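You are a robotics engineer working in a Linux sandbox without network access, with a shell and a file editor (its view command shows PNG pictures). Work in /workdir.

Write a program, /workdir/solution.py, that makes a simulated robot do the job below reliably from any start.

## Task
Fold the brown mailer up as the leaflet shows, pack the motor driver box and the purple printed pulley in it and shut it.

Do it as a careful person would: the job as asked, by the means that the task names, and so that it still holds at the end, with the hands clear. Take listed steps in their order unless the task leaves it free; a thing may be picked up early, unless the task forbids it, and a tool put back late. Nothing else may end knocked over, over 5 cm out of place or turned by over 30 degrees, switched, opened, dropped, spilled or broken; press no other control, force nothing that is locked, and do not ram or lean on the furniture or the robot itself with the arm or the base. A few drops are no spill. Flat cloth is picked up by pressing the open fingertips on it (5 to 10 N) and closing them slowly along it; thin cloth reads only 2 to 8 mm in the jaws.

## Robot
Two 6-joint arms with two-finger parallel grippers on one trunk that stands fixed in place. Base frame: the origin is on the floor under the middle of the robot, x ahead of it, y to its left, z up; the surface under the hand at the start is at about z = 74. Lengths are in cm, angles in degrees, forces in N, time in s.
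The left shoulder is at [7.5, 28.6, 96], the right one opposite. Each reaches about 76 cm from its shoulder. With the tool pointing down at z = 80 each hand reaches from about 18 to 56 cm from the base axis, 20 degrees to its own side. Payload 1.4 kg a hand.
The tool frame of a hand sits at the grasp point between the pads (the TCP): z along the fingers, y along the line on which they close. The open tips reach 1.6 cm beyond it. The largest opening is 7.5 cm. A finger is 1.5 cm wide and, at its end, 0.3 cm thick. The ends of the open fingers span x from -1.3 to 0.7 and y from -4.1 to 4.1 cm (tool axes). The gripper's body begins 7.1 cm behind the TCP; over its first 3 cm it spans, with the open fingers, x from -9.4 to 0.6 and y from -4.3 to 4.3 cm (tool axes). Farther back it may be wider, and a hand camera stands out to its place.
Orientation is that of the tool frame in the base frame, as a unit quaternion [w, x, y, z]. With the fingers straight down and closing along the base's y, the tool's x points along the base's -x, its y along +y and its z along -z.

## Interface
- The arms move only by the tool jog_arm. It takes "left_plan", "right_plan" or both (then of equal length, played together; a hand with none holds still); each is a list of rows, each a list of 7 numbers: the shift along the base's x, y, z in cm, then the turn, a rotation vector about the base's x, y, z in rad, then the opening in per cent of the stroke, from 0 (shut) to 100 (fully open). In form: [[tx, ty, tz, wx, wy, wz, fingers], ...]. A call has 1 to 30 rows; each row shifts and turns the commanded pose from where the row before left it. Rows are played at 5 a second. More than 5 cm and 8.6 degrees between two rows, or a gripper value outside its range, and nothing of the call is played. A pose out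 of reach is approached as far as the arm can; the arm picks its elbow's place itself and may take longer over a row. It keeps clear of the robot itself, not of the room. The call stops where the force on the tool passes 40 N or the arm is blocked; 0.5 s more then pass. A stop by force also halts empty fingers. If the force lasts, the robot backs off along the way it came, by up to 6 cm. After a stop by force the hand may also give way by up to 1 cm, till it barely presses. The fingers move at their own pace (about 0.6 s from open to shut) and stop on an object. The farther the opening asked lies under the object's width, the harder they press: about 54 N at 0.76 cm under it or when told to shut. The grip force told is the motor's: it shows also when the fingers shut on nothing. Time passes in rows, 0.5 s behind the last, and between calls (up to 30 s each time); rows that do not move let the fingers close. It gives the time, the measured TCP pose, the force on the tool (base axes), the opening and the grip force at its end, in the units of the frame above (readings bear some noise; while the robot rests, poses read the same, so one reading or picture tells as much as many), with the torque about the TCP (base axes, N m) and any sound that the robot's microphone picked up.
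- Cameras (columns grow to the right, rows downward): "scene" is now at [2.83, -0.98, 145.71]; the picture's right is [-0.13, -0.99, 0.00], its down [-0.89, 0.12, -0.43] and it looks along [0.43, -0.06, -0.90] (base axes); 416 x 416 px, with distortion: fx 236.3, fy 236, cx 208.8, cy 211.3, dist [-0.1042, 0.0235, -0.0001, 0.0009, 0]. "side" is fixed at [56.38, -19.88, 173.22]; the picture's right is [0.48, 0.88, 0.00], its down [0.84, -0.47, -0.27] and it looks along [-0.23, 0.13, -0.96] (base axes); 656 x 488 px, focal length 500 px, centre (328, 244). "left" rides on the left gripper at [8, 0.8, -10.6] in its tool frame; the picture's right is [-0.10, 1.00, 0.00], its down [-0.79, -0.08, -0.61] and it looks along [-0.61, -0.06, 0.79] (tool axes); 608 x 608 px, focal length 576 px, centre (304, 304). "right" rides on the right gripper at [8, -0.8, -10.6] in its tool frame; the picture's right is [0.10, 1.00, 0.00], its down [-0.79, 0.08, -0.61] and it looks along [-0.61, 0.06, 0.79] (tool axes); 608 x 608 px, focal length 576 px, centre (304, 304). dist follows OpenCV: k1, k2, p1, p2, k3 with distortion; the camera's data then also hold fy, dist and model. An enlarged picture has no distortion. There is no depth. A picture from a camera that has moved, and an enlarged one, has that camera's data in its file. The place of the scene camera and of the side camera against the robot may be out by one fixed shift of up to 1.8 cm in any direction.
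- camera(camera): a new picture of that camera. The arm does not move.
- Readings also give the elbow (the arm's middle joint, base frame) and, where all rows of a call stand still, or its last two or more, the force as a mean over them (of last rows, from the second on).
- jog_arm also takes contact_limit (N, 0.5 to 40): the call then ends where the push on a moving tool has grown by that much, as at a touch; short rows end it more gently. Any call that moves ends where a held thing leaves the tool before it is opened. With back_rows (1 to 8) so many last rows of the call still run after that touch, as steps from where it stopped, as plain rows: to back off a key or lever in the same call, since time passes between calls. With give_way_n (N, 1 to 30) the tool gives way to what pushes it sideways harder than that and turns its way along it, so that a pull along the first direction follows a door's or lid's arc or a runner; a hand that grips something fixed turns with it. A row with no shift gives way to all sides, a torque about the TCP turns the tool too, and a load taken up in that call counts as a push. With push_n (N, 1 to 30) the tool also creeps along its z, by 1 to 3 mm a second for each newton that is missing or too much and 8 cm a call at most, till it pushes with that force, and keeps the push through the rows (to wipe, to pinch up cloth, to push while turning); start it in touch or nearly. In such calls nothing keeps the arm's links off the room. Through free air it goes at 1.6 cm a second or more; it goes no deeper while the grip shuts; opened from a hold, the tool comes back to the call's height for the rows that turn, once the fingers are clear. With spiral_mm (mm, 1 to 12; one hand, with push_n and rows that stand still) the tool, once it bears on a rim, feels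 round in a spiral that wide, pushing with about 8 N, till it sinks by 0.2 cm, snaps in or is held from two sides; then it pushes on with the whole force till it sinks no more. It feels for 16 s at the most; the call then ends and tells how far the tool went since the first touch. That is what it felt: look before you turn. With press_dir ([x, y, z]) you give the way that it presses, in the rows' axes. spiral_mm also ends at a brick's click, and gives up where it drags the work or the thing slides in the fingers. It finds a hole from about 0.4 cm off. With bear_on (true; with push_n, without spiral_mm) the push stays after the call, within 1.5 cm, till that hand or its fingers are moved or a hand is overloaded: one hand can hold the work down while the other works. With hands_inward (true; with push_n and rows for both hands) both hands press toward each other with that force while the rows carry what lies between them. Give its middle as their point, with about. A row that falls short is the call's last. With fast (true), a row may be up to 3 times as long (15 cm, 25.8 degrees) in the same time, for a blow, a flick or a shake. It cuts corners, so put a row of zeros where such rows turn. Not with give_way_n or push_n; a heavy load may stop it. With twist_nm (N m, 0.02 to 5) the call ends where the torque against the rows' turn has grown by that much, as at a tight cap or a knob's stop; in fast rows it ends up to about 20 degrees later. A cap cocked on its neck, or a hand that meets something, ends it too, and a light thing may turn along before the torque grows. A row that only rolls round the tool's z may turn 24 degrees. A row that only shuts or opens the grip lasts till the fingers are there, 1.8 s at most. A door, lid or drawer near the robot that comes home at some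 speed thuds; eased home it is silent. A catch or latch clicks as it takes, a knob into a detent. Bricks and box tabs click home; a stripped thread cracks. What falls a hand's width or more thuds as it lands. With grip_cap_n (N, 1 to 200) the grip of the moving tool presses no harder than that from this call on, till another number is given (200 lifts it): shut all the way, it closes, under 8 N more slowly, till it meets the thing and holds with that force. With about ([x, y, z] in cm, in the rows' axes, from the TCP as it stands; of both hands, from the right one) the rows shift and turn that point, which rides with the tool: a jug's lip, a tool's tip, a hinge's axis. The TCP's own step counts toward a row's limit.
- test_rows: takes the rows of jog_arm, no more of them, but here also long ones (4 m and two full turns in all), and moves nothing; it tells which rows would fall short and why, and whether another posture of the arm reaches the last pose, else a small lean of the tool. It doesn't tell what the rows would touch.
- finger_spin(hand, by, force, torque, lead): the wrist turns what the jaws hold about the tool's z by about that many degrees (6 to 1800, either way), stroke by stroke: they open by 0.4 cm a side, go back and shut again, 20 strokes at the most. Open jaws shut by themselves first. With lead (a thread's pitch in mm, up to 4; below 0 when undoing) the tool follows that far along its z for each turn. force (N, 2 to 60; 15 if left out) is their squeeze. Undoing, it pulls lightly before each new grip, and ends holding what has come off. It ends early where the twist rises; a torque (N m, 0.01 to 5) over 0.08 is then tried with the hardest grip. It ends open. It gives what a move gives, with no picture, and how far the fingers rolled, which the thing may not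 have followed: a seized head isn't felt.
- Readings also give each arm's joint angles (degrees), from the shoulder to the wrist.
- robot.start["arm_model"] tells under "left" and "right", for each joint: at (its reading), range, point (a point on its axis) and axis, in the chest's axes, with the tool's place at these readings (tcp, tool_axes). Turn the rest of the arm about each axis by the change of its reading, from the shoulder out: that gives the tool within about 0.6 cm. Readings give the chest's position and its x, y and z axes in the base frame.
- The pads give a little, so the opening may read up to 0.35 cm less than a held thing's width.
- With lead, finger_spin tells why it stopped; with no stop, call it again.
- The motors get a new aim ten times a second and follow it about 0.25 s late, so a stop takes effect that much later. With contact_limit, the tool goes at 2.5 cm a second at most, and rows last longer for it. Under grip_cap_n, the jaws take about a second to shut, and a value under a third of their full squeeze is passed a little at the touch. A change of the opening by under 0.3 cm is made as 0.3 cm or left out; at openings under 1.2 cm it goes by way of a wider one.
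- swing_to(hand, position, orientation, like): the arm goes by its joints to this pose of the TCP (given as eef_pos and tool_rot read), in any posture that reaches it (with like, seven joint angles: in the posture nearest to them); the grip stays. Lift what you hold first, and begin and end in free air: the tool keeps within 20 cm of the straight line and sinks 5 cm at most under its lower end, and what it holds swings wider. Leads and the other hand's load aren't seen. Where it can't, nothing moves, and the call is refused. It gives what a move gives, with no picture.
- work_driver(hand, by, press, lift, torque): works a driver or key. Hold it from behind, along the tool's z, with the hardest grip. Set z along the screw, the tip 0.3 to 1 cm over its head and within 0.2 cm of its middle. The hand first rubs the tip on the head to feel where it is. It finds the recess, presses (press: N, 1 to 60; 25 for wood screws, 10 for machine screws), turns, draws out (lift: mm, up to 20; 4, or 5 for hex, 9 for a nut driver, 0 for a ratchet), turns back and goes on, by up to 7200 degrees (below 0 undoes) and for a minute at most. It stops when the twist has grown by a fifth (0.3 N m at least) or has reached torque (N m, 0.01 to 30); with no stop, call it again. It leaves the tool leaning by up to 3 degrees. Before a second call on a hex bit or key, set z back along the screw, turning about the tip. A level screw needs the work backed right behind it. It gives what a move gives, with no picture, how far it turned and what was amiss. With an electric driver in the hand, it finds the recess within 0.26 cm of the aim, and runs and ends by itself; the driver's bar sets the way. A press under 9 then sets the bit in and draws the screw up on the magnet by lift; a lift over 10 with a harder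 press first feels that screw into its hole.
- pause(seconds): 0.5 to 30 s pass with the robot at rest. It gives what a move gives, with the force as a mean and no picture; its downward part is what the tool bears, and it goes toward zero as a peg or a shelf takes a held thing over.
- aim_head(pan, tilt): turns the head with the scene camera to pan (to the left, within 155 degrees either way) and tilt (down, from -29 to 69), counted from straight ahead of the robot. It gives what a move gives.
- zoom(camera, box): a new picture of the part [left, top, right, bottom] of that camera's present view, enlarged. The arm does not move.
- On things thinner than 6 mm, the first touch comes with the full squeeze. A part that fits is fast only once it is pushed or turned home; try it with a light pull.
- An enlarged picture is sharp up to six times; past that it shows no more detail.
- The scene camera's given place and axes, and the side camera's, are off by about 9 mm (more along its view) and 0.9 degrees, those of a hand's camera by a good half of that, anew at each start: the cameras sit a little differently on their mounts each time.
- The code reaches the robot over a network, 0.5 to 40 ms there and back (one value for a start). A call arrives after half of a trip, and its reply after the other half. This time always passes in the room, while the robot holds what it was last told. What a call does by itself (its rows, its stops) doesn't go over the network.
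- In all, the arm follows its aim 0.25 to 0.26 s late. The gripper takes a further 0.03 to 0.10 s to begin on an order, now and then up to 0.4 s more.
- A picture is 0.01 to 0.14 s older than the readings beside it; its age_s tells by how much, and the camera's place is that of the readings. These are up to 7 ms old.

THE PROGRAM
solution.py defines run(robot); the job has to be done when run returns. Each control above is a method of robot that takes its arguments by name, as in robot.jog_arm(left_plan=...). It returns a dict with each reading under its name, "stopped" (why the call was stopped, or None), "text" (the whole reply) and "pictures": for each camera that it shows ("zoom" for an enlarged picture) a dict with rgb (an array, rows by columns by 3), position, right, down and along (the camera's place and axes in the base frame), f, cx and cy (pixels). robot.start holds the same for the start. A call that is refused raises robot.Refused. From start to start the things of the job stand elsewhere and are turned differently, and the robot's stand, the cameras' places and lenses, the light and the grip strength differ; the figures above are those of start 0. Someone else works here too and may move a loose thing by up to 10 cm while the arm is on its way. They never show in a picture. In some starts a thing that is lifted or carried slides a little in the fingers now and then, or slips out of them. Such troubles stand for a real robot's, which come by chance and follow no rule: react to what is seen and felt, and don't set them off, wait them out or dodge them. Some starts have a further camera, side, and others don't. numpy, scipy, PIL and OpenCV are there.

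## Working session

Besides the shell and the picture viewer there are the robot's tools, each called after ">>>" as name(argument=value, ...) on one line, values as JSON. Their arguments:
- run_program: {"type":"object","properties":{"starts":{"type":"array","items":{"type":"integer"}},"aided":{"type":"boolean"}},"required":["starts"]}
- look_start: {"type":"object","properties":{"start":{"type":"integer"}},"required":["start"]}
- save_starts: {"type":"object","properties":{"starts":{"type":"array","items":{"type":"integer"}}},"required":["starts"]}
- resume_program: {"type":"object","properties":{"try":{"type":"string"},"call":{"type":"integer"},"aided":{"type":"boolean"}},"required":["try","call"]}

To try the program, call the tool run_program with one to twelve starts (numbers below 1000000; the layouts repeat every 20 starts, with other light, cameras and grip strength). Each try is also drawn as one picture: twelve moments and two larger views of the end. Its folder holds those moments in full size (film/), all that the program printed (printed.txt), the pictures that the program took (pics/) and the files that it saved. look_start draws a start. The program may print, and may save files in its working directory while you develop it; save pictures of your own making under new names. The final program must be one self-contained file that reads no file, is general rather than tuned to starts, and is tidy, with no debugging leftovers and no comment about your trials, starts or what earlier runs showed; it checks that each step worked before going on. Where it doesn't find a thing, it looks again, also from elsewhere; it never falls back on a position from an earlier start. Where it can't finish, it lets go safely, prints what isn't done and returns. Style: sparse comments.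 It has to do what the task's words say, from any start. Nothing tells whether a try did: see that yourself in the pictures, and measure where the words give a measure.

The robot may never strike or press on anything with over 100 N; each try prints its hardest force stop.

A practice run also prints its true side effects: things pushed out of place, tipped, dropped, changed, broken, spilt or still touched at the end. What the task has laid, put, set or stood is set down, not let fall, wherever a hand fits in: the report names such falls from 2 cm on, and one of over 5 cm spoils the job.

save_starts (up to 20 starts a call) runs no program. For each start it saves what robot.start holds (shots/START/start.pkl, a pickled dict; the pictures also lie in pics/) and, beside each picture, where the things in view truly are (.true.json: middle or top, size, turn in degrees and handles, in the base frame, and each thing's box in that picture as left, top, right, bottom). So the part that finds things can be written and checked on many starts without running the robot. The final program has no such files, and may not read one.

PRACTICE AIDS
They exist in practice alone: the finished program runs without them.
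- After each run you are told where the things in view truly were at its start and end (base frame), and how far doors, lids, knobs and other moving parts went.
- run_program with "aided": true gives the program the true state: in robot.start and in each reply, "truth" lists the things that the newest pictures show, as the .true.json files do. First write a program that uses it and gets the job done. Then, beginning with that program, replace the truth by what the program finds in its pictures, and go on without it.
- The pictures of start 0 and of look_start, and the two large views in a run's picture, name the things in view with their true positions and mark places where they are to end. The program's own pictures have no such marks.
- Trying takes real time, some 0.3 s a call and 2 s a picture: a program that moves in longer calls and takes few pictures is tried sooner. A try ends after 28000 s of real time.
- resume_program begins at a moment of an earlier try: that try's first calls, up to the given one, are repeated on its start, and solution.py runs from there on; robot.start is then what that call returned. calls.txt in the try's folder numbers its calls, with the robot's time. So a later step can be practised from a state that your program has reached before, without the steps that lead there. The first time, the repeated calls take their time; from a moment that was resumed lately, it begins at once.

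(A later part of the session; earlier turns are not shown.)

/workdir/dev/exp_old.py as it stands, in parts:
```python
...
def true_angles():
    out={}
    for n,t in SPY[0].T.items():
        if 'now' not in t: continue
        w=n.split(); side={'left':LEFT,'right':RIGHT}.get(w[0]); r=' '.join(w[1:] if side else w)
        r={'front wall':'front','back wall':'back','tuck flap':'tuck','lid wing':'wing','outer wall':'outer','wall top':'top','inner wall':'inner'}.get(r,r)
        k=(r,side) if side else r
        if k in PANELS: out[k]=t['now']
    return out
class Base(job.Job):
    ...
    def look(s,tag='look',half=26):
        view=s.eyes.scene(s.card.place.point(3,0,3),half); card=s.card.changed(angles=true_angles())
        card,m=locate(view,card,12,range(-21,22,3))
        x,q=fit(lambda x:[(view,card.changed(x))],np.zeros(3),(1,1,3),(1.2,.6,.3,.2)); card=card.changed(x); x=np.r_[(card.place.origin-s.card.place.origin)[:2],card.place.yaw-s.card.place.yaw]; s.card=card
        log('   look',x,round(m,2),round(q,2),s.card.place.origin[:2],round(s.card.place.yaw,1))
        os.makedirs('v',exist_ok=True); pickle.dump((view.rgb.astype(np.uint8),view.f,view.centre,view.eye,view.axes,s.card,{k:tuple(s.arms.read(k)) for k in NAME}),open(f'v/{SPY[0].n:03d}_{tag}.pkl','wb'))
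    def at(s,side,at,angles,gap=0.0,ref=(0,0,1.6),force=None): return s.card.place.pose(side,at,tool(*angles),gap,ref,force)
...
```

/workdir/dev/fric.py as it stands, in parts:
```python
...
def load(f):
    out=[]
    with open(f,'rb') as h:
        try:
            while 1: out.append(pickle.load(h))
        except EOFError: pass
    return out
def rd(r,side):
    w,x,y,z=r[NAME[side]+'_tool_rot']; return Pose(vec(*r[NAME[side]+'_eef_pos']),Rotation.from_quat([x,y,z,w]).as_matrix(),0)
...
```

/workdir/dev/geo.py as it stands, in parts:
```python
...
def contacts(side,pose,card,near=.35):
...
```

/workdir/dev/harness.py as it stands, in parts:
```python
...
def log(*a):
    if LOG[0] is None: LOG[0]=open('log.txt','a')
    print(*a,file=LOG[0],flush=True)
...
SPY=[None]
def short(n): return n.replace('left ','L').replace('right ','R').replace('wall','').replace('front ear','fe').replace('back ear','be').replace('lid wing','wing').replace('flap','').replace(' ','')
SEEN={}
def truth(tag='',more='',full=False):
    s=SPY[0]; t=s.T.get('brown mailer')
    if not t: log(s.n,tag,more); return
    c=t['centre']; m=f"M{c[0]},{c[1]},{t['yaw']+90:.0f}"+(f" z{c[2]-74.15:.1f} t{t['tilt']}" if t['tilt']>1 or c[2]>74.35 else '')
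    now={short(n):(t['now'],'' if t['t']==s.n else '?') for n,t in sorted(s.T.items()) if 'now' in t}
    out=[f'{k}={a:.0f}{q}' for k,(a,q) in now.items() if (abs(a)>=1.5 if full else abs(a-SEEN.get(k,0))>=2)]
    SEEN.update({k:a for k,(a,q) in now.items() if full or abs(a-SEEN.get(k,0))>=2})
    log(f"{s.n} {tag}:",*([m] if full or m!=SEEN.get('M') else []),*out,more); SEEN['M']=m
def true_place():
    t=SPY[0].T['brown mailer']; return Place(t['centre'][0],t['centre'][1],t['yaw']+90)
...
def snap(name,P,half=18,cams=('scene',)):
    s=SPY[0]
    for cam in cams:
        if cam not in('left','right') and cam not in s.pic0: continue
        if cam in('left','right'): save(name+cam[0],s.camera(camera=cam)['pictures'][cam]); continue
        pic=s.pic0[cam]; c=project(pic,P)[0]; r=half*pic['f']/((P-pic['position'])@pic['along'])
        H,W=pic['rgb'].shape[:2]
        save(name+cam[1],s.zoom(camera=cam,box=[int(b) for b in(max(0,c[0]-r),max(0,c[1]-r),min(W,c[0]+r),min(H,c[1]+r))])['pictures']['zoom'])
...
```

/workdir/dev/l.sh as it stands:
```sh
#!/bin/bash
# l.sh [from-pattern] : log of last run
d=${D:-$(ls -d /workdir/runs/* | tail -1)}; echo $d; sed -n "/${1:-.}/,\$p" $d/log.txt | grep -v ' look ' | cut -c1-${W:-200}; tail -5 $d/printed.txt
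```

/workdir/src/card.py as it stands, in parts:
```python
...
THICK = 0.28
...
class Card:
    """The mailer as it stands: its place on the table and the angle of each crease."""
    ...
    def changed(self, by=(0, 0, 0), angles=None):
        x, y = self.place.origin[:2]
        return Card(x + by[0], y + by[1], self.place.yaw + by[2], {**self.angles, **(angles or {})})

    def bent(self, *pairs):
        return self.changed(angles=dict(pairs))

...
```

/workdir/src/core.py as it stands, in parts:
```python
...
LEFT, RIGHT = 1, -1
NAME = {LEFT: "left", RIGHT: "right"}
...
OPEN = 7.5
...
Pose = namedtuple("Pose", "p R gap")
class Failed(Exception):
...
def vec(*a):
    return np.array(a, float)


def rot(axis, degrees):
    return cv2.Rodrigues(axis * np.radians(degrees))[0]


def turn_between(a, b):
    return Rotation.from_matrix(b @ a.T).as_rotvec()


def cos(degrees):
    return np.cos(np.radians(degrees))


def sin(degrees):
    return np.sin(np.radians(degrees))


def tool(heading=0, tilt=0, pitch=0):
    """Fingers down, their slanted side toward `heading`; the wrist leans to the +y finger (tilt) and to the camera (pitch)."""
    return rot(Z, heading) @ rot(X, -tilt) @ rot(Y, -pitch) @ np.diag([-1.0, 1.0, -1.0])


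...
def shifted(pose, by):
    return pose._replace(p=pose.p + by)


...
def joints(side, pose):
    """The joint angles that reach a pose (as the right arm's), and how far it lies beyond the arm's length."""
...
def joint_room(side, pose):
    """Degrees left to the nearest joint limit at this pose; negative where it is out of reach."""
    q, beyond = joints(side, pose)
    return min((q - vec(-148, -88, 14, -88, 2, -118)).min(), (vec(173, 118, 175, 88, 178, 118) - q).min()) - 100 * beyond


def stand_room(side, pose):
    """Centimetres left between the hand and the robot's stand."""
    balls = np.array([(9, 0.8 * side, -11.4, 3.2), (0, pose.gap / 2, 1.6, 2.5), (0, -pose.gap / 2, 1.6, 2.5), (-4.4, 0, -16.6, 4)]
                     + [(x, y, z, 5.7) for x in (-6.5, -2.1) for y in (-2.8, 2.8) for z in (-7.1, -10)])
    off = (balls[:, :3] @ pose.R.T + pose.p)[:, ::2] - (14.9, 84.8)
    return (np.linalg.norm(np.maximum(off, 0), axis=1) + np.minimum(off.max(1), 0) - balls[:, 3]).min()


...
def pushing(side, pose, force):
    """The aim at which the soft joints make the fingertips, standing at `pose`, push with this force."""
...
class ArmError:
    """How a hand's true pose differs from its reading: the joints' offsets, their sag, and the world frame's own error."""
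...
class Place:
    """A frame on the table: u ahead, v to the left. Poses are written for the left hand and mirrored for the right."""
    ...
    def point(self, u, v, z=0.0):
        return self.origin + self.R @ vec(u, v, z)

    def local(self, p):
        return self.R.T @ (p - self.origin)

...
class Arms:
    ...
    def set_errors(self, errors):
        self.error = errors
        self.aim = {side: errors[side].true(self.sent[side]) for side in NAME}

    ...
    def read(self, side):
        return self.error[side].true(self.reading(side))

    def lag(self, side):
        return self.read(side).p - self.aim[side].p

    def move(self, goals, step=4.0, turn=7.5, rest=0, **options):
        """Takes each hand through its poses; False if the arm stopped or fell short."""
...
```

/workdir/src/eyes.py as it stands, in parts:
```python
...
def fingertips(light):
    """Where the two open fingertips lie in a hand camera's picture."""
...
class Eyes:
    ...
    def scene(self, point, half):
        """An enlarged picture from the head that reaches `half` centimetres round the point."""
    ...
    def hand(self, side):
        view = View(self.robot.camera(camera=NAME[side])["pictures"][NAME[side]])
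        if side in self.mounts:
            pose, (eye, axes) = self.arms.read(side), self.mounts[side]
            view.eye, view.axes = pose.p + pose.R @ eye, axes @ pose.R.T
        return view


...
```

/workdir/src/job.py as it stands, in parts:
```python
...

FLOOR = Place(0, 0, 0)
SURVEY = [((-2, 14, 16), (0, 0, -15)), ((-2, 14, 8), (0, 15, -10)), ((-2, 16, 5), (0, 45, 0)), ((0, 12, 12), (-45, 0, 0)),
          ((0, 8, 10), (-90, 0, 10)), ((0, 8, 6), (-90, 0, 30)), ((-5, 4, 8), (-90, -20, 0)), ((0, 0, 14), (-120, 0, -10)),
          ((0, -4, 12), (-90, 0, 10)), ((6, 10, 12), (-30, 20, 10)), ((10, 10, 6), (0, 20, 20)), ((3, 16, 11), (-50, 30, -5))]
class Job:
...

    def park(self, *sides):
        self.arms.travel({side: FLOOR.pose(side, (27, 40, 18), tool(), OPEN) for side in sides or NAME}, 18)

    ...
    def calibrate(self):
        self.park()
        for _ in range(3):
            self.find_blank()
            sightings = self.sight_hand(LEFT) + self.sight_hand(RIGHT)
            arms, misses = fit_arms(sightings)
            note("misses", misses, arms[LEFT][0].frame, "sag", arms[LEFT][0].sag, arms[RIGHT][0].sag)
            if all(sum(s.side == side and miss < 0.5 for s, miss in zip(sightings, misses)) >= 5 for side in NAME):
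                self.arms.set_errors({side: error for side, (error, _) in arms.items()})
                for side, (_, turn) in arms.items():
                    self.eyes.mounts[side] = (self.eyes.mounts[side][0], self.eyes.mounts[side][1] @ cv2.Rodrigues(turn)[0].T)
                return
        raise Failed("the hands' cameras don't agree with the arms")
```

View /workdir/v/a.png

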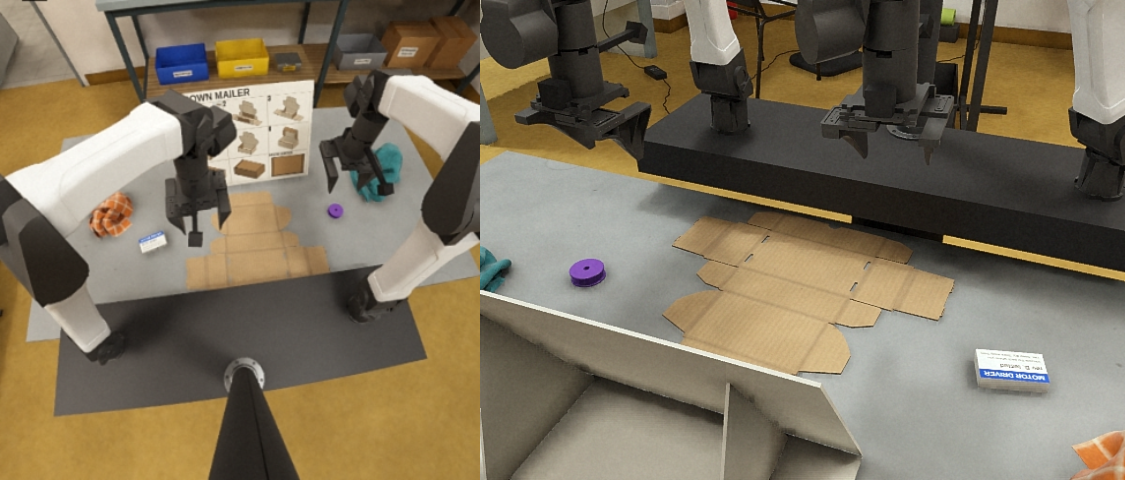

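```bash
cd /workdir
python3 - <<'E'
import re
s=open('src/job.py').read()
s=s.replace('''                self.arms.set_errors({side: error for side, (error, _) in arms.items()})
                for side, (_, turn) in arms.items():
                    self.eyes.mounts[side] = (self.eyes.mounts[side][0], self.eyes.mounts[side][1] @ cv2.Rodrigues(turn)[0].T)
                return
        raise Failed("the hands' cameras don't agree with the arms")
''','''                return self.adopt(arms)
        raise Failed("the hands' cameras don't agree with the arms")

    def adopt(self, arms):
        """Takes over the arms' errors, and moves the head's picture of the world onto the arms' frame."""
        frame, eyes = arms[LEFT][0].frame, self.eyes
        back, head = rot(Z, -frame[3]), vec(*eyes.head["position"])

        def moved(p):
            return back @ (p - 35 * X - vec(*frame[:2], 0)) + 35 * X

        self.card = Card(*moved(self.card.place.origin)[:2], self.card.place.yaw - frame[3])
        eyes.head_error = np.r_[moved(head + eyes.head_error[:3]) - head,
                                turn_between(np.eye(3), back @ cv2.Rodrigues(eyes.head_error[3:])[0])]
        self.arms.set_errors({side: ArmError(side, e.offsets, e.sag, frame * vec(0, 0, 1, 0)) for side, (e, _) in arms.items()})
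        for side, (_, turn) in arms.items():
            eyes.mounts[side] = (eyes.mounts[side][0], eyes.mounts[side][1] @ cv2.Rodrigues(turn)[0].T)
''')
s=s.replace('''    def park(self, *sides):''','''    def at(self, side, at, angles, gap=0.0, ref=TIP, force=None):
        return self.card.place.pose(side, at, tool(*angles), gap, ref, force)

    def tip(self, side, ref=TIP):
        """Where a point of the hand is, in the mailer's frame and as for the left hand."""
        pose, mirror = self.arms.read(side), vec(1, side, 1)
        return self.card.place.local(pose.p + pose.R @ (vec(*ref) * mirror)) * mirror

    def both(self, goals, step=1.5, turn=6.0, **options):
        if not self.arms.move(goals, step, turn, **options):
            raise Failed("an arm was stopped: " + (self.arms.now["stopped"] or "out of reach"))

    def go(self, side, *poses, **options):
        self.both({side: poses}, **options)

    def travel(self, side, pose, height=12.0):
        if not self.arms.travel({side: pose}, height):
            raise Failed("an arm was stopped on its way")

    def park(self, *sides):''')
s=s.replace('''FLOOR = Place(0, 0, 0)
''','''FLOOR = Place(0, 0, 0)
TIP = (0, 0, 1.6)
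''')
open('src/job.py','w').write(s)
E
cat > src/fold.py <<'E'
from job import *

WORK_X = 33.5


class Folding(Job):
    def holding(self, side, u, v, z=0.0, force=None):
        return self.at(side, (u, v, THICK + z), (-90, 0, 35), OPEN, (0.6, 0, 1.6), force)

    def hold(self, side, u, v, force=16):
        """Presses the blank on the table with the open fingertips."""
        self.travel(side, self.holding(side, u, v, 2))
        self.go(side, self.holding(side, u, v), self.holding(side, u, v, 0, (0, 0, -force)), step=1.0)

    def release(self, side):
        here = self.arms.read(side)._replace(gap=self.arms.aim[side].gap)
        self.go(side, here, shifted(here, 4 * Z))

    def pry_wing(self, side, push=13):
        """Lifts the wing's edge off the table by the friction of one fingertip."""
        ref = (0, 3, 1.6)

        def pose(out, z, push=0, down=0):
            return self.at(side, (17.7, 13.1 + out, z), (0, 15, 0), 6, ref, (0, -push, -down))

        self.travel(side, pose(1.5, 2))
        self.go(side, pose(1.3, 0, 0, 3), pose(0, 0, push, 3), step=0.6)
        floor, z = self.tip(side, ref)[2], 1.4
        for _ in range(6):
            self.go(side, pose(0, z, push), step=0.4)
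            height = self.tip(side, ref)[2] - floor
            if height > 2.6:
                break
            z += np.clip(0.6 * (2.8 - height), 0.3, 0.8)
        self.go(side, pose(1.3, height), step=0.8)

    def on_wing(self, side, back, lid, base=0.0, wing=38.0, gap=0.0, out=0.0, card=None):
        """The hand's grip on a wing when the base, the back wall and the lid slope so against the table."""
        card = (card or self.card).bent(("base", base), ("back", back + base), ("lid", lid - back), (("wing", side), wing))
        return card.pose(("wing", side), side, (17.8, 9.2 + out, 0), tool(0, 90, 0), gap)

    def pinch_wing(self, side):
        def pose(v, z, gap, force=None):
            return self.at(side, (17.8, v, z), (0, 42, 0), gap, (0, gap / 2 + 0.3, 1.6), force)

        self.travel(side, pose(14.7, 2, 5))
        self.go(side, pose(14.4, 0.1, 5, (0, 0, -2)), pose(11.5, 0.1, 5, (0, -1, -1)), pose(9.6, 0.3, 4), step=0.8)
        self.go(side, pose(9.4, 0.5, 2), pose(9.2, 0.6, 1), step=1.0, rest=2)
        self.go(side, self.on_wing(side, 0, 0, wing=48), rest=4)

    def take_wing(self):
        self.look()
        side = self.lead = LEFT if self.card.place.yaw > 0 else RIGHT
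        self.hold(-side, 16.5, 5, 24)
        self.look()
        self.pry_wing(side)
        self.release(-side)
        self.hold(-side, -1.5, 2)
        self.look()
        self.pinch_wing(side)

    def slide_to_work(self):
        side = self.lead
        self.go(side, *(self.on_wing(side, t, t, wing=e) for t, e in ((15, 45), (30, 42), (48, 40), (65, 38), (55, 38))))
        self.release(-side)
        self.park(-side)
        start, goal = self.card, Card(WORK_X, self.lane, 0)
        way = np.r_[(goal.place.origin - start.place.origin)[:2], -start.place.yaw]
        self.go(side, *(self.on_wing(side, 55, 55, card=start.changed(way * k)) for k in (0.33, 0.67, 1)), turn=4)
        self.card = goal
        self.look()

    def crease_back(self):
        side = self.lead
        self.hold(-side, 0, 18)
        self.look()

        def pose(back, force=0.0):
            return pushing(side, self.on_wing(side, back, 60), -force * self.card.place.R @ vec(cos(65), 0, sin(65)))

        self.go(side, pose(75, 3), pose(90, 4))
        self.go(side, pose(110, 4), pose(130, 4))
        for back, force in ((145, 9), (152, 14), (158, 18), (161, 22)):
            self.go(side, pose(back, force), step=1.0, rest=2)
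        self.go(side, pose(150), pose(130), pose(110), pose(90))
        self.release(-side)
        self.park(-side)
        self.look()
E
cat > dev/tools.py <<'E'
from harness import *
from job import *
import job, geo
def true_angles():
    out={}
    for n,t in SPY[0].T.items():
        if 'now' not in t: continue
        w=n.split(); side={'left':LEFT,'right':RIGHT}.get(w[0]); r=' '.join(w[1:] if side else w)
        r={'front wall':'front','back wall':'back','tuck flap':'tuck','lid wing':'wing','outer wall':'outer','wall top':'top','inner wall':'inner'}.get(r,r)
        k=(r,side) if side else r
        if k in PANELS: out[k]=t['now']
    return out
def f1(v,n=1): return ','.join(f'{x:.{n}f}' for x in v)
class Dev:
    """mixin: logs each move, truth-based look"""
    loud=True
    def true_card(s):
        a,b=s.link; t=true_place(); o=b.point(*a.local(t.origin)); return Card(o[0],o[1],t.yaw-a.yaw+b.yaw,true_angles())
    def look(s,*a,**k):
        view=s.eyes.scene(s.card.place.point(3,0,3),26); c=s.true_card(); s.keep(view,sys._getframe(1).f_code.co_name); s.card=c
    def keep(s,view,tag):
        os.makedirs('v',exist_ok=True); pickle.dump((view.rgb.astype(np.uint8),view.f,view.centre,view.eye,view.axes,s.true_card(),{k:tuple(s.arms.read(k)) for k in NAME},s.card),open(f'v/{SPY[0].n:03d}_{tag}.pkl','wb'))
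    def report(s,name,sides):
        a=s.arms; c=s.true_card(); R=s.card.place.R.T; out=[]
        for k in sides:
            r=a.read(k); p=r.p+r.R@vec(*TIP); F=R@vec(*a.now[NAME[k]+'_force'])
            out.append(f"| {NAME[k][0]} {f1(c.place.local(p))} e{f1(R@a.lag(k))} F{f1(F,0)} w{r.gap:.1f} j{joint_room(k,r):.0f} {geo.contacts(k,r,c)}")
        truth(name,' '.join(out))
        with open('rec.pkl','ab') as f: pickle.dump((SPY[0].n,name,c,{k:tuple(a.read(k)) for k in NAME}),f)
    def both(s,goals,*a,**k):
        f=sys._getframe(1)
        if f.f_code.co_name=='go': f=f.f_back
        try: super().both(goals,*a,**k)
        finally:
            name=f.f_code.co_name
            if name in s.LOUD: s.report(f'{name[:6]}{f.f_lineno}',goals)
            if f'{name}{f.f_lineno}' in s.PICS or name in s.PICS: s.pic(name[:6])
    LOUD=(); PICS=()
    def pic(s,name,u=3,v=0,half=22,cams=('scene',)):
        t=true_place(); snap(name,t.point(u,v,3),half,cams)
E
cat > dev/exp.py <<'E'
from tools import *
import fold
class Job(Dev,fold.Folding):
    LOUD=('crease_back','slide_to_work'); PICS=('crease_back',)
    def lanes(s):
        T=SPY[0].T; s.lane=float(np.clip((T['motor driver box']['centre'][1]+T['purple printed pulley']['centre'][1])/2,-8,8))
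        log('link',s.link[0].origin-s.link[1].origin,s.link[0].yaw-s.link[1].yaw)
STAGES=['calibrate','lanes','take_wing','slide_to_work','crease_back']
E
rm -f dev/ck/*; cat solution.py
```

```text
import sys; sys.path.insert(0,'/workdir/dev')
import harness, exp
def run(robot): harness.drive(robot,exp.Job,exp.STAGES)
```

>>> run_program(starts=[10,5], aided=true)

```text
start 10: the program ran to its end; ended at 83 s after 71 calls; force stops 0; side effects: none; picture: runs/049_start10/film.png
truly, at the start (base frame, cm): brown mailer middle [23.6, -8.5, 74.1], turned -93.0 degrees; motor driver box middle [36.0, 23.1, 74.9], turned -75.0 degrees; brown mailer inside top [24.0, -8.5, 74.3], turned -93.0 degrees; purple printed pulley middle [39.0, -37.5, 74.8], turned -175.0 degrees; brown mailer left outer wall middle [24.1, 3.8, 74.1], turned to -0.0 degrees (shut 90.0, open 0.0); brown mailer left wall top middle [24.3, 7.1, 74.1], turned to 0.0 degrees (shut 90.0, open 0.0); brown mailer left back ear middle [32.3, 2.5, 74.1], turned to 0.0 degrees (shut 90.0, open 0.0); brown mailer right back ear middle [31.3, -20.2, 74.1], turned to 0.0 degrees (shut 90.0, open 0.0); brown mailer left inner wall middle [24.4, 10.3, 74.1], turned to 0.0 degrees (shut 90.0, open 0.0); brown mailer right lid wing middle [39.7, -19.6, 74.1], turned to 0.0 degrees (shut 90.0, open 0.0); brown mailer right inner wall middle [22.7, -27.2, 74.1], turned to 0.0 degrees (shut 90.0, open 0.0); brown mailer right wall top middle [22.9, -24.0, 74.1], turned to 0.0 degrees (shut 90.0, open 0.0); brown mailer left front ear middle [15.9, 3.3, 74.1], turned to -0.0 degrees (shut 90.0, open 0.0); brown mailer right outer wall middle [23.0, -20.7, 74.1], turned to -0.0 degrees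 (shut 90.0, open 0.0); brown mailer left lid wing middle [40.6, 1.1, 74.1], turned to 0.0 degrees (shut 90.0, open 0.0); brown mailer back wall middle [31.9, -8.8, 74.1], turned to -0.0 degrees (shut 90.0, open 0.0)
truly, at the end (base frame, cm): brown mailer middle [23.6, -8.4, 74.2], turned -93.0 degrees; motor driver box middle [36.0, 23.1, 74.9], turned -75.0 degrees; brown mailer inside top [24.0, -8.5, 74.3], turned -93.0 degrees; purple printed pulley middle [39.0, -37.5, 74.8], turned -175.0 degrees; brown mailer right lid wing middle [39.7, -19.5, 74.6], turned to 11.3 degrees (shut 90.0, open 0.0); brown mailer right back ear middle [31.3, -20.2, 74.2], turned to -0.0 degrees (shut 90.0, open 0.0); brown mailer front wall middle [15.3, -8.1, 74.2], turned to -0.0 degrees (shut 90.0, open 0.0); brown mailer lid middle [40.1, -9.2, 74.1], turned to 0.0 degrees (shut 90.0, open 0.0); brown mailer left outer wall middle [24.1, 3.8, 74.2], turned to 0.0 degrees (shut 90.0, open 0.0); brown mailer back wall middle [31.9, -8.8, 74.2], turned to -0.0 degrees (shut 90.0, open 0.0); brown mailer tuck flap middle [47.9, -9.5, 74.2], turned to 0.1 degrees (shut 90.0, open 0.0); brown mailer left front ear middle [15.9, 3.3, 74.2], turned to 0.0 degrees (shut 90.0, open 0.0); brown mailer left back ear middle [32.3, 2.5, 74.2], turned to 0.0 degrees (shut 90.0, open 0.0); brown mailer left wall top middle [24.3, 7.1, 74.2], turned to -0.0 degrees (shut 90.0, open 0.0); brown mailer right outer wall middle [23.0, -20.7, 74.2], turned to -0.0 degrees (shut 90.0, open 0.0); brown mailer right front ear middle [14.9, -19.4, 74.2], turned to -0.0 degrees (shut 90.0, open 0.0)
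truly, parts that move: brown mailer left outer wall turns from 90 (shut) to 0 (open) degrees: -0 at the start, -0 to -0 on the way, 0 at the end; brown mailer left wall top turns from 90 (shut) to 0 (open) degrees: 0 at the start, 0 to 0 on the way, -0 at the end; brown mailer left back ear turns from 90 (shut) to 0 (open) degrees: 0 at the start, 0 to 0 on the way, 0 at the end; brown mailer right back ear turns from 90 (shut) to 0 (open) degrees: 0 at the start, 0 to 0 on the way, -0 at the end; brown mailer left inner wall turns from 90 (shut) to 0 (open) degrees: 0 at the start, 0 to 0 on the way, 0 at the end; brown mailer right lid wing turns from 90 (shut) to 0 (open) degrees: 0 at the start, 0 to 31.9 on the way, 11.3 at the end; brown mailer right inner wall turns from 90 (shut) to 0 (open) degrees: 0 at the start, 0 to 0 on the way, -0 at the end; brown mailer right wall top turns from 90 (shut) to 0 (open) degrees: 0 at the start, 0 to 0 on the way, -0 at the end

start 5: the program ran to its end; ended at 56 s after 52 calls; force stops 0; side effects: none; picture: runs/049_start5/film.png
truly, at the start (base frame, cm): brown mailer middle [35.8, 8.4, 74.1], turned -66.0 degrees; motor driver box middle [47.6, 39.5, 74.9], turned 67.0 degrees; brown mailer inside top [36.2, 8.5, 74.3], turned -66.0 degrees; purple printed pulley middle [51.0, -24.0, 74.8], turned 170.0 degrees; teal t-shirt middle [61.9, -42.0, 77.5], its own corners (two of the hem, then the upper outer ends) [[53.8, -41.6, 74.2], [61.4, -39.7, 74.1], [63.5, -51.9, 74.1], [55.8, -34.7, 74.3]], the middle of its top edge [71.1, -47.3, 74.2], 17% lying open; brown mailer left inner wall middle [28.3, 25.6, 74.1], turned to 0.0 degrees (shut 90.0, open 0.0); brown mailer left wall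 top middle [29.6, 22.6, 74.1], turned to 0.0 degrees (shut 90.0, open 0.0); brown mailer left outer wall middle [30.9, 19.6, 74.1], turned to -0.0 degrees (shut 90.0, open 0.0); brown mailer left back ear middle [38.8, 22.1, 74.1], turned to 0.0 degrees (shut 90.0, open 0.0); brown mailer left front ear middle [23.7, 15.5, 74.1], turned to -0.0 degrees (shut 90.0, open 0.0); brown mailer left lid wing middle [46.9, 24.5, 74.1], turned to 0.0 degrees (shut 90.0, open 0.0); napkin middle [59.6, 53.8, 76.2], its own corners [[49.9, 55.8, 75.0], [54.1, 45.5, 74.1], [56.6, 46.9, 74.1], [70.3, 63.3, 74.1]], 23% lying open; brown mailer right inner wall middle [43.4, -8.9, 74.1], turned to 0.0 degrees (shut 90.0, open 0.0)
truly, at the end (base frame, cm): brown mailer middle [35.8, 8.4, 74.1], turned -66.0 degrees; motor driver box middle [47.6, 39.5, 74.9], turned 67.0 degrees; brown mailer inside top [36.2, 8.5, 74.3], turned -66.0 degrees; purple printed pulley middle [51.0, -24.0, 74.8], turned 170.0 degrees; brown mailer right back ear middle [47.9, 1.3, 74.1], turned to 0.0 degrees (shut 90.0, open 0.0); brown mailer right lid wing middle [55.2, 5.5, 74.1], turned to 0.0 degrees (shut 90.0, open 0.0); brown mailer right outer wall middle [40.8, -2.9, 74.1], turned to -0.0 degrees (shut 90.0, open 0.0); brown mailer right wall top middle [42.1, -5.9, 74.1], turned to 0.0 degrees (shut 90.0, open 0.0); brown mailer back wall middle [43.5, 11.7, 74.1], turned to -0.0 degrees (shut 90.0, open 0.0); brown mailer right inner wall middle [43.4, -8.9, 74.1], turned to 0.0 degrees (shut 90.0, open 0.0); brown mailer lid middle [51.0, 15.0, 74.1], turned to -0.0 degrees (shut 90.0, open 0.0); brown mailer right front ear middle [32.9, -5.4, 74.1], turned to -0.0 degrees (shut 90.0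, open 0.0); brown mailer tuck flap middle [58.1, 18.1, 74.1], turned to -0.0 degrees (shut 90.0, open 0.0); brown mailer front wall middle [28.2, 5.0, 74.1], turned to 0.0 degrees (shut 90.0, open 0.0); brown mailer left inner wall middle [28.3, 25.6, 74.1], turned to 0.0 degrees (shut 90.0, open 0.0); mailer leaflet middle [73.6, -0.1, 87.3], turned -107.0 degrees
truly, parts that move: brown mailer left inner wall turns from 90 (shut) to 0 (open) degrees: 0 at the start, 0 to 0 on the way, 0 at the end; brown mailer left wall top turns from 90 (shut) to 0 (open) degrees: 0 at the start, 0 to 0 on the way, 0 at the end; brown mailer left outer wall turns from 90 (shut) to 0 (open) degrees: -0 at the start, -0 to -0 on the way, -0 at the end; brown mailer left back ear turns from 90 (shut) to 0 (open) degrees: 0 at the start, 0 to 0 on the way, 0 at the end; brown mailer left front ear turns from 90 (shut) to 0 (open) degrees: -0 at the start, -0 to -0 on the way, -0 at the end; brown mailer left lid wing turns from 90 (shut) to 0 (open) degrees: 0 at the start, 0 to 0 on the way, 0 at the end; brown mailer right inner wall turns from 90 (shut) to 0 (open) degrees: 0 at the start, 0 to 0 on the way, 0 at the end; brown mailer back wall turns from 90 (shut) to 0 (open) degrees: -0 at the start, -0 to -0 on the way, -0 at the end
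```

```bash
cd /workdir; for d in runs/049*; do D=$d dev/l.sh link; done
```

```text
runs/049_start10
link [ 0.28 -0.19  0.  ] -1.8275614641736326
60 =lanes: M23.6,-8.5,-3 
CK lanes call 60 clock 59 real 1
   !! 71 82.7 None ["left OOR: row 7 (row 7: the arm would meet the robot's body; short by 0.9 cm and 0.0 degrees)"]
Traceback (most recent call last):
  File "/workdir/dev/harness.py", line 84, in drive
    getattr(job,st)() if isinstance(st,str) else getattr(job,st[0])(*st[1:])
    ~~~~~~~~~~~~~~~^^
  File "/workdir/src/fold.py", line 58, in take_wing
    self.hold(-side, -1.5, 2)
    ~~~~~~~~~^^^^^^^^^^^^^^^^
  File "/workdir/src/fold.py", line 12, in hold
    self.travel(side, self.holding(side, u, v, 2))
    ~~~~~~~~~~~^^^^^^^^^^^^^^^^^^^^^^^^^^^^^^^^^^^
  File "/workdir/src/job.py", line 34, in travel
    raise Failed("an arm was stopped on its way")
core.Failed: an arm was stopped on its way

71 error: M23.6,-8.4,-3 Rwing=11 
runs/049_start5
link [0.56 0.48 0.  ] 1.7919045082847553
50 =lanes: M35.8,8.4,24 
CK lanes call 50 clock 52 real 1
   !! 52 55.9 None ["right OOR: row 15 (row 15: the arm can't take that pose from this posture; short by 0.5 cm and 1.0 degrees)"]
Traceback (most recent call last):
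  File "/workdir/dev/harness.py", line 84, in drive
    getattr(job,st)() if isinstance(st,str) else getattr(job,st[0])(*st[1:])
    ~~~~~~~~~~~~~~~^^
  File "/workdir/src/fold.py", line 54, in take_wing
    self.hold(-side, 16.5, 5, 24)
    ~~~~~~~~~^^^^^^^^^^^^^^^^^^^^
  File "/workdir/src/fold.py", line 12, in hold
    self.travel(side, self.holding(side, u, v, 2))
    ~~~~~~~~~~~^^^^^^^^^^^^^^^^^^^^^^^^^^^^^^^^^^^
  File "/workdir/src/job.py", line 34, in travel
    raise Failed("an arm was stopped on its way")
core.Failed: an arm was stopped on its way

52 error: 
```

```bash
cd /workdir; cat > /tmp/f3.py <<'E'
import sys; sys.path[:0]=['/workdir/dev']
from fric import *
for d,side in(('runs/049_start10',LEFT),('runs/049_start5',RIGHT)):
    L=load(d+'/jog.pkl'); sent=rd(L[0],side)
    for n,kw,r in L[1:]:
        out=[]
        for row in kw.get(NAME[side]+'_plan',[]):
            sent=Pose(sent.p+row[:3],Rotation.from_rotvec(row[3:6]).as_matrix()@sent.R,row[6]*.075); out.append(sent)
    for i,p in enumerate(out): 
        if i>len(out)-5: print(i+1,p.p,p.R[:,2],round(stand_room(side,p),1),round(joint_room(side,p),1),joints(side,p)[0].round(0))
E
python3 /tmp/f3.py; cat dev/guardfit2.py | head -30; ls dev/*.pkl runs/*/guard* 2>/dev/null
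```

```text
5 [ 21.11 -10.68  89.32] [ 0.31 -0.27 -0.91] 1.2 47.5 [ 77.  28.  91.  40. 104. -20.]
6 [ 16.7  -11.45  89.3 ] [ 0.31 -0.29 -0.91] -0.7 46.7 [ 83.  28.  91.  41. 106. -14.]
7 [ 16.72 -11.5   85.28] [ 0.31 -0.28 -0.91] -3.7 54.7 [ 83.  31.  96.  33. 106. -14.]
8 [ 16.75 -11.54  81.27] [ 0.31 -0.28 -0.91] -3.7 62.2 [ 83.  35.  99.  26. 106. -14.]
16 [51.41  8.1  87.56] [-0.15  0.57 -0.81] 29.6 -26.6 [ 34.  74.  14.  78.  56. -71.]
17 [53.05 11.21 87.12] [-0.2   0.58 -0.79] 30.7 -51.1 [ 36.  76.  14.  78.  54. -78.]
18 [53.08 11.24 83.1 ] [-0.2   0.58 -0.79] 29.6 -44.1 [ 36.  80.  14.  74.  54. -78.]
19 [53.11 11.28 79.07] [-0.2   0.58 -0.79] 29.0 -39.6 [ 36.  84.  14.  70.  54. -78.]
from guardfit import *
sys.path[:0]=['/workdir/dev']
def dist(Q,x):
    a,b=Q[...,0]-x[0],Q[...,2]-x[1]; return np.hypot(np.maximum(a,0),np.maximum(b,0))+np.minimum(np.maximum(a,b),0)
t=np.linspace(0,1,9)[None,:,None]
def seg(A,B): return A[:,None]+(B-A)[:,None]*t
def tp(*p): return T+R@vec(*p)
def parts(x):
    link=dist(seg(J4,J5),x).min(1)-x[2]
    hand=dist(seg(J5,tp(-4.42,0,-9)),x).min(1)-x[3]
    cam=dist(tp(9,.8,-11.4),x)-x[4]
    rail=np.min([dist(tp(a,b*x[6],c),x) for a in(x[7],x[8]) for b in(-1,1) for c in(-7.1,-10)],0)-x[5]
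    tips=np.min([dist(tp(0,b*4,1.6),x) for b in(-1,1)],0)-x[9]
    return np.c_[link,hand,cam,rail,tips]
x0=vec(14,83,4,4,4,2,4.5,-9.4,.6,2)
r=least_squares(lambda x:np.r_[parts(x).min(1),.3*(x-x0)],x0,loss='cauchy',f_scale=.5); x=r.x
print(x); M=parts(x); e=M.min(1); print(np.percentile(e,[1,5,25,50,75,95,99]),np.bincount(M.argmin(1)))
for k in range(5): print(k,np.percentile(e[M.argmin(1)==k],[5,25,50,75,95]) if (M.argmin(1)==k).any() else '')
C=tp(9,.8,-11.4); Q=np.array([joints(1,p)[0] for p in B])
import cv2
ims=[]
bad=e>1.0
for n,P in [(f'{a},{b},{c}',tp(a,b,c)) for a,b,c in((-9.4,4.5,-8),(-9.4,-4.5,-8),(.6,4.5,-8),(.6,-4.5,-8),(-4.4,0,-8))]:
    im=np.full((280,250,3),255,np.uint8)
    for xx in range(0,41,5): cv2.line(im,(xx*6,0),(xx*6,400),(230,230,230))
    for q,b in zip(P,bad): cv2.circle(im,(int(q[0]*6),int((105-q[2])*8)),1,(0,0,255) if b else (0,160,0),-1)
    cv2.putText(im,n,(5,15),0,.5,0); ims.append(im)
cv2.imwrite('v/a.png',np.hstack(ims))
for i in np.argsort(-e)[:120:10]: print(round(e[i],1),T[i],'w',-R[i][:,2],'x',R[i][:,0],Q[i].round())
dev/guard.pkl
```

```bash
cd /workdir; head -12 runs/049_start10/log.txt | cut -c1-260; cat > /tmp/f3.py <<'E'
import sys; sys.path[:0]=['/workdir/dev']
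from fric import *
L=load('runs/049_start10/jog.pkl'); p=rd(L[-1][2],LEFT)._replace(gap=7.5); print(p.p,p.R[:,2],stand_room(LEFT,p),L[-1][2]['left_elbow'],L[-1][2]['text'][:300])
B=pickle.load(open('dev/guard.pkl','rb')); print(type(B),len(B))
E
python3 /tmp/f3.py; cat dev/guardfit.py dev/guard_exp.py
```

```text
blank [23.25 -9.3  74.  ] -2.8927325101557577 0.8178094 0.7706355 [-0.31 -0.83 -1.73] [ 0.34 -0.73  0.59]
   !! 21 17.1 None ["left OOR: row 2 (row 2: the arm would meet the robot's body; short by 1.6 cm and 7.0 degrees)"]
mount [  7.5    0.34 -10.4 ] [0.89 0.89 0.84 0.56 0.73 0.81 0.8  0.45 0.78 0.79 0.91 0.64]
   !! 38 35.2 None ["right OOR: row 1 (row 1: the arm would meet the robot's body; short by 0.5 cm and 4.0 degrees)"]
   !! 46 41.2 None ["right OOR: row 1 (row 1: the arm would meet the robot's body; short by 1.2 cm and 5.0 degrees)"]
mount [  7.51  -0.29 -10.21] [0.86 0.61 0.53 0.63 0.72 0.82 0.8  0.54 0.83 0.84 0.95 0.58]
misses [0.25 0.14 0.21 0.2  0.19 0.17 0.25 0.17 0.28 0.19 0.48 0.12 0.65 2.07 0.25 0.04 0.08 0.15 0.44 0.23 0.15 0.12 0.1 ] [ 0.18 -1.35  0.05 -1.72] sag [0.1  0.09 0.11 0.72 0.04 0.65] [0.1  0.12 0.11 0.59 0.53 0.61]
59 =calibrate: M23.6,-8.5,-3 
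CK calibrate call 59 clock 58 real 65
link [ 0.28 -0.19  0.  ] -1.8275614641736326
60 =lanes: M23.6,-8.5,-3 
CK lanes call 60 clock 59 real 1
[21.29 -7.8  85.06] [-0.01 -0.64 -0.77] 0.14031187941595924 [10.09, 21.81, 121.42] clock: 82.7
left_eef_pos: [21.29, -7.8, 85.06]
left_tool_rot: [0.25, 0.701, 0.626, -0.233]
left_force: [1.8, -3.8, 1.3]
left_torque: [0.1, 0.08, 0.05]
left_width: 7.5
left_grip_force: 0.0
left_joint angles: [63.7, 15.8, 0.0, 124.1, 3.6, 72.7, -27.1]
left_elbow: [10.09, 21.81, 121.42]
left hand out o
<class 'list'> 700
import sys,pickle,re; sys.path[:0]=['/workdir/src']
from core import *
np.set_printoptions(precision=1,suppress=True,linewidth=200)
D=pickle.load(open('dev/guard.pkl','rb')); B=[];F=[]
for R,y,z,x0,x,t in D:
    m=re.search(r"\(row (\d+): the arm would meet the robot's body; short by ([\d.]+) cm and ([\d.]+)",t)
    if m and int(m[1])>1 and float(m[3])<.5: B.append(Pose(vec(x0+(x-x0)/8*(int(m[1])-1)+float(m[2]),y,z),R,0))
    elif 'every' in t: F.append(Pose(vec(x,y,z),R,0))
def pts(p):
    q=joints(1,p)[0]; h,at,ax=chain(q); at=at@MIRROR
    return at[2],at[3],at[4],p.p,p.R
P=[pts(p) for p in B]; E,J4,J5,T,R=[np.array(a) for a in zip(*P)]
if __name__=='__main__':
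  C=T+R@vec(9,.8,-11.4); G=T+R@vec(-4.42,0,-8.5)
  ims=[]
  for n,Q in(('j4',J4),('j5',J5),('cam',C),('body',G),('tcp',T)):
    im=np.full((400,250,3),255,np.uint8); cv2.rectangle(im,(0,(115-96)*8),(int(13.5*6),(115-90)*8),(200,200,200),-1)
    for x in range(0,41,5): cv2.line(im,(x*6,0),(x*6,400),(230,230,230))
    for q in Q: cv2.circle(im,(int(q[0]*6),int((115-q[2])*8)),1,(int(np.clip(q[1]*6+80,0,255)),0,int(np.clip(175-q[1]*6,0,255))),-1)
    cv2.putText(im,n,(5,15),0,.5,0); ims.append(im)
  cv2.imwrite('v/a.png',np.hstack(ims))
from tools import *
class Job(Base):
    def probe(s):
        rng=np.random.default_rng(0); a=s.arms; here=a.sent[LEFT]; out=[]
        while len(out)<700:
            R=tool(rng.uniform(-150,60),rng.uniform(-35,70),rng.uniform(-45,55)); y=rng.uniform(-12,28); z=rng.uniform(75,90)
            x0=next((x for x in(44,40,48,36) if joint_room(LEFT,Pose(vec(x,y,z),R,0))>5),None)
            if x0 is None: continue
            x=x0
            while x>12 and joint_room(LEFT,Pose(vec(x-1,y,z),R,0))>3: x-=1
            if x>34: continue
            rows=[[*(vec(x0,y,z)-here.p),*turn_between(here.R,R),100.]]+[[(x-x0)/8,0,0,0,0,0,100.]]*8
            try: r=s.robot.test_rows(left_plan=[[float(v) for v in q] for q in rows])
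            except Exception as e: log(e); break
            out.append((R,y,z,x0,x,r['text']))
        pickle.dump(out,open('/workdir/dev/guard.pkl','wb'))
        for o in out[:8]: log(o[1:])
STAGES=['calibrate','probe']
```

```bash
cd /workdir; cat > dev/dry.py <<'E'
"""dry run: ideal arms, reports least joint/stand room per call site over the layouts"""
import sys,builtins; sys.path[:0]=['/workdir/src','/workdir/dev']
builtins.note=lambda *a:None
from core import *
import card as C
np.set_printoptions(precision=1,suppress=True,linewidth=200)
LAY={0:(30,-4,-14,-8),1:(33,4,-18,5),2:(36,-10,0,-3.5),3:(31,7,-13,8),4:(25,11,-5,7),5:(36,8,24,8),6:(29,10,6,5),7:(36,7,0,7.5),8:(32,6,0,8),9:(37,-8,-8,-4.5),10:(23.6,-8.5,-3,-7),11:(37,-4,2,-5),12:(41,2,-20,2),13:(37,-3,15,-2.5),14:(40,1,17,6),15:(39,-10,0,-7.5),16:(35,6,21,6),17:(30,-13,2,-8),18:(32,-2,-29,-4.5),19:(34,-5,15,1.5)}
WORST={}; TRACE=[]
class Robot:
    def __init__(s):
        s.P={k:Place(0,0,0).pose(k,(27,40,18),tool(),OPEN) for k in NAME}; s.start=s.reply(); s.t=0
    def reply(s):
        r={'stopped':None,'text':''}
        for k,p in s.P.items():
            x,y,z,w=Rotation.from_matrix(p.R).as_quat(); n=NAME[k]
            r.update({n+'_tool_rot':[w,x,y,z],n+'_eef_pos':p.p,n+'_width':max(p.gap,.1),n+'_force':[0,0,0],n+'_grip_force':0})
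        return r
    def pause(s,**k): return s.reply()
    def jog_arm(s,**kw):
        f=sys._getframe(1); site=[]
        while f:
            if f.f_code.co_filename.split('/')[-1] not in('core.py','dry.py','job.py'): site.append(f'{f.f_code.co_name}{f.f_lineno}')
            f=f.f_back
        site='<'.join(site[:2]); s.t+=.5+.2*len(kw.get('left_plan') or kw.get('right_plan'))
        for k in NAME:
            for row in kw.get(NAME[k]+'_plan',[]):
                assert np.linalg.norm(row[:3])<5 and np.linalg.norm(row[3:6])<.15,row
                p=s.P[k]=Pose(s.P[k].p+row[:3],Rotation.from_rotvec(row[3:6]).as_matrix()@s.P[k].R,row[6]*.075)
                w=WORST.setdefault(site,[(99,),(99,),(99,)]); q=joints(k,p)[0]
                w[0]=min(w[0],(round(joint_room(k,p)),s.lay,k,tuple(q.round().astype(int).tolist()))); w[1]=min(w[1],(round(stand_room(k,p),1),s.lay))
        TRACE.append((site,dict(s.P),s.job.card))
        return s.reply()
def run(Job,stages,lays=LAY,jitter=((0,0,0),),show=(8,1.5)):
    for lay in lays:
        for dx,dy,dw in jitter:
            x,y,w,lane=LAY[lay]; r=Robot(); r.lay=lay; j=r.job=Job(r); j.card=C.Card(x+dx,y+dy,w+dw); j.lane=lane
            for st in stages: getattr(j,st)() if isinstance(st,str) else getattr(j,st[0])(*st[1:])
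    print('time',round(r.t))
    for k,w in WORST.items():
        if w[0][0]<show[0] or w[1][0]<show[1]: print(k,'joint',w[0],'stand',float(w[1][0]),w[1][1])
E
python3 - <<'E'
s=open('/workdir/src/fold.py').read()
a=s.index('    def holding('); b=s.index('    def release(')
s=s[:a]+'''    def hold(self, side, spots, force=16):
        """Presses the blank on the table with the open fingertips, at the first spot (u, v, heading) that the arm reaches well."""
        def pose(u, v, heading, z=0.0, force=0.0):
            return self.at(side, (u, v, THICK + z), (heading, 0, 35), OPEN, (0.6, 0, 1.6), (0, 0, -force))

        def ease(spot):
            return min(15, *(joint_room(side, pose(*spot, z)) for z in (0, 8)), 6 * stand_room(side, pose(*spot)))

        spot = max(spots, key=ease)
        self.travel(side, pose(*spot, 2), 8)
        self.go(side, pose(*spot), pose(*spot, 0, force), step=1.0)

'''+s[b:]
s=s.replace("self.hold(-side, 16.5, 5, 24)","self.hold(-side, ON_LID, 24)").replace("self.hold(-side, -1.5, 2)","self.hold(-side, ON_BASE)").replace("self.hold(-side, 0, 18)","self.hold(-side, ON_SIDE)")
s=s.replace("WORK_X = 33.5\n","""WORK_X = 33.5
ON_LID = [(16.5, 5, -90), (15.8, 4.5, -70), (15.2, 4.5, -50), (14.2, 4, -30), (13.0, 3.5, -10)]
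ON_BASE = [(-1, 2, -90), (0.5, 2, -90), (0.5, 2, -60), (0, 2, -40)]
ON_SIDE = [(0, 18, -90)]
""")
open('/workdir/src/fold.py','w').write(s)
E
cat > /tmp/d.py <<'E'
import sys; sys.path[:0]=['/workdir/dev']
from dry import *
import fold
class J(fold.Folding):
    def look(s,*a,**k): pass
run(J,['take_wing','slide_to_work','crease_back'],jitter=((1,0,2),(-1,0,-2)))
E
python3 /tmp/d.py
```

```text
time 67
pry_wing33<take_wing63 joint (-60, 15, 1, (22, 77, 14, 83, 76, 25)) stand 11.6 0
pry_wing34<take_wing63 joint (-52, 15, 1, (27, 86, 14, 68, 67, 29)) stand 11.7 10
pry_wing37<take_wing63 joint (-53, 15, 1, (27, 84, 14, 69, 66, 29)) stand 12.5 10
pry_wing42<take_wing63 joint (-53, 15, 1, (27, 84, 14, 70, 67, 28)) stand 12.7 10
hold19<take_wing65 joint (9, 15, -1, (10, 61, 50, 79, 64, -80)) stand 0.1 10
hold20<take_wing65 joint (22, 4, 1, (29, 17, 153, 2, 62, -64)) stand -1.9 10
pinch_wing53<take_wing67 joint (-60, 15, 1, (23, 77, 14, 83, 76, 25)) stand 9.4 18
pinch_wing54<take_wing67 joint (-23, 15, 1, (19, 90, 14, 59, 51, 27)) stand 9.1 18
pinch_wing55<take_wing67 joint (-21, 15, 1, (18, 90, 14, 59, 51, 27)) stand 11.2 18
pinch_wing56<take_wing67 joint (-21, 15, 1, (18, 91, 14, 58, 51, 26)) stand 11.1 18
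slide_to_work71<<module>6 joint (-5, 15, 1, (18, 90, 14, 55, 52, 26)) stand 2.4 10
release24<slide_to_work72 joint (22, 4, 1, (29, 13, 153, 7, 63, -64)) stand -1.9 10
slide_to_work73<<module>6 joint (11, 5, -1, (42, 37, 65, 77, 62, -71)) stand -1.4 10
slide_to_work76<<module>6 joint (6, 18, -1, (13, 11, 169, -69, 75, 23)) stand 4.7 18
crease_back91<<module>6 joint (8, 0, -1, (-3, 28, 167, -48, 38, -3)) stand -4.1 1
crease_back92<<module>6 joint (8, 2, -1, (9, 27, 167, -57, 45, 5)) stand -3.2 1
```

```bash
cd /workdir; python3 - <<'E'
s=open('/workdir/src/fold.py').read()
s=s.replace('''        def pose(u, v, heading, z=0.0, force=0.0):
            return self.at(side, (u, v, THICK + z), (heading, 0, 35), OPEN, (0.6, 0, 1.6), (0, 0, -force))

        def ease(spot):
            return min(15, *(joint_room(side, pose(*spot, z)) for z in (0, 8)), 6 * stand_room(side, pose(*spot)))
''','''        def pose(u, v, heading, gap, z=0.0, force=0.0):
            return self.at(side, (u, v, THICK + z), (heading, 0, 35), gap, (0.6, 0, 1.6), (0, 0, -force))

        def ease(spot):
            return min(15, joint_room(side, pose(*spot, 8)), 6 * stand_room(side, pose(*spot, 0, force)))
''').replace("(u, v, heading) that","(u, v, heading, gap) that")
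a=s.index('ON_LID'); b=s.index('\n\nclass')
s=s[:a]+'''ON_LID = [(u, 4.5, heading, OPEN) for u, heading in ((16.5, -90), (15.8, -70), (15.2, -50), (14.2, -30), (13.0, -10))]
ON_BASE = [(-1, 2, -90, OPEN), (0.5, 2, -90, OPEN), (2, 2, -90, 4), (3, 2, -90, 2), (0, 2, -50, OPEN)]
ON_SIDE = [(0, 18, -90, OPEN)]
'''+s[b:]
a=s.index('    def on_wing('); b=s.index('    def pinch_wing(')
s=s[:a]+'''    def on_wing(self, side, back, lid, base=0.0, wing=38.0, gap=0.0, steep=0.0, out=0.0, card=None):
        """The hand's grip on a wing when the base, the back wall and the lid slope so against the table."""
        card = (card or self.card).bent(("base", base), ("back", back + base), ("lid", lid - back), (("wing", side), wing))
        return card.pose(("wing", side), side, (17.8 - 0.02 * steep, 9.2 + 0.016 * steep, 0), tool(0, 90, -steep), gap, (0, 0, 1.6 + out))

'''+s[b:]
s=s.replace('''        side = self.lead = LEFT if self.card.place.yaw > 0 else RIGHT
''','''        side = self.lead = max(NAME, key=lambda s: min(joint_room(s, self.at(s, (17.7, 13, 8), (0, tilt, 0))) for tilt in (15, 45)))
''')
a=s.index('    def crease_back(')
s=s[:a]+'''    def crease_back(self):
        side = self.lead
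        self.hold(-side, ON_SIDE)
        self.look()
        self.go(side, self.on_wing(side, 65, 65))
        self.go(side, self.on_wing(side, 65, 65, gap=1.6), rest=2)
        self.go(side, *(self.on_wing(side, 65, 65, gap=1.6, steep=steep) for steep in (25, 50)))
        self.go(side, self.on_wing(side, 65, 65, steep=50), rest=3)

        def pose(back, lid=78, force=0.0):
            return pushing(side, self.on_wing(side, back, lid, steep=50), -force * self.card.place.R @ vec(cos(lid), 0, sin(lid)))

        self.go(side, pose(80, 62, 3), pose(100, 66, 4))
        self.go(side, pose(118, 72, 4), pose(134, 78, 4))
        for back, force in ((145, 9), (152, 14), (158, 18), (161, 22)):
            self.go(side, pose(back, 78, force), step=1.0, rest=2)
        self.go(side, pose(150), pose(130, 72), pose(110, 64), pose(92, 56))
        self.release(-side)
        self.park(-side)
        self.look()
'''
open('/workdir/src/fold.py','w').write(s)
E
python3 /tmp/d.py
```

```text
time 72
pry_wing33<take_wing63 joint (-40, 15, -1, (4, 76, 14, 89, 75, 2)) stand 11.6 0
pry_wing34<take_wing63 joint (-27, 15, -1, (4, 85, 14, 81, 75, 2)) stand 11.7 10
pry_wing37<take_wing63 joint (-28, 15, -1, (10, 84, 14, 80, 63, 7)) stand 12.5 10
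pry_wing42<take_wing63 joint (-29, 15, -1, (5, 83, 14, 82, 75, 3)) stand 12.7 10
hold20<take_wing65 joint (28, 4, 1, (26, 20, 147, 3, 61, -63)) stand 0.4 10
pinch_wing53<take_wing67 joint (-45, 15, -1, (-4, 80, 14, 92, 48, -8)) stand 9.4 18
pinch_wing54<take_wing67 joint (-35, 15, -1, (-4, 88, 14, 83, 49, -8)) stand 9.1 18
pinch_wing55<take_wing67 joint (-29, 15, -1, (0, 90, 14, 78, 48, -3)) stand 11.2 18
pinch_wing56<take_wing67 joint (-29, 15, -1, (0, 90, 14, 78, 48, -3)) stand 11.1 18
slide_to_work71<<module>6 joint (-13, 15, -1, (-1, 89, 14, 75, 47, -4)) stand 2.4 10
release24<slide_to_work72 joint (28, 4, 1, (26, 18, 147, 8, 63, -63)) stand 0.4 10
slide_to_work73<<module>6 joint (11, 5, -1, (42, 37, 65, 77, 62, -71)) stand 0.7 10
slide_to_work76<<module>6 joint (6, 18, -1, (13, 11, 169, -69, 75, 23)) stand 4.7 18
```

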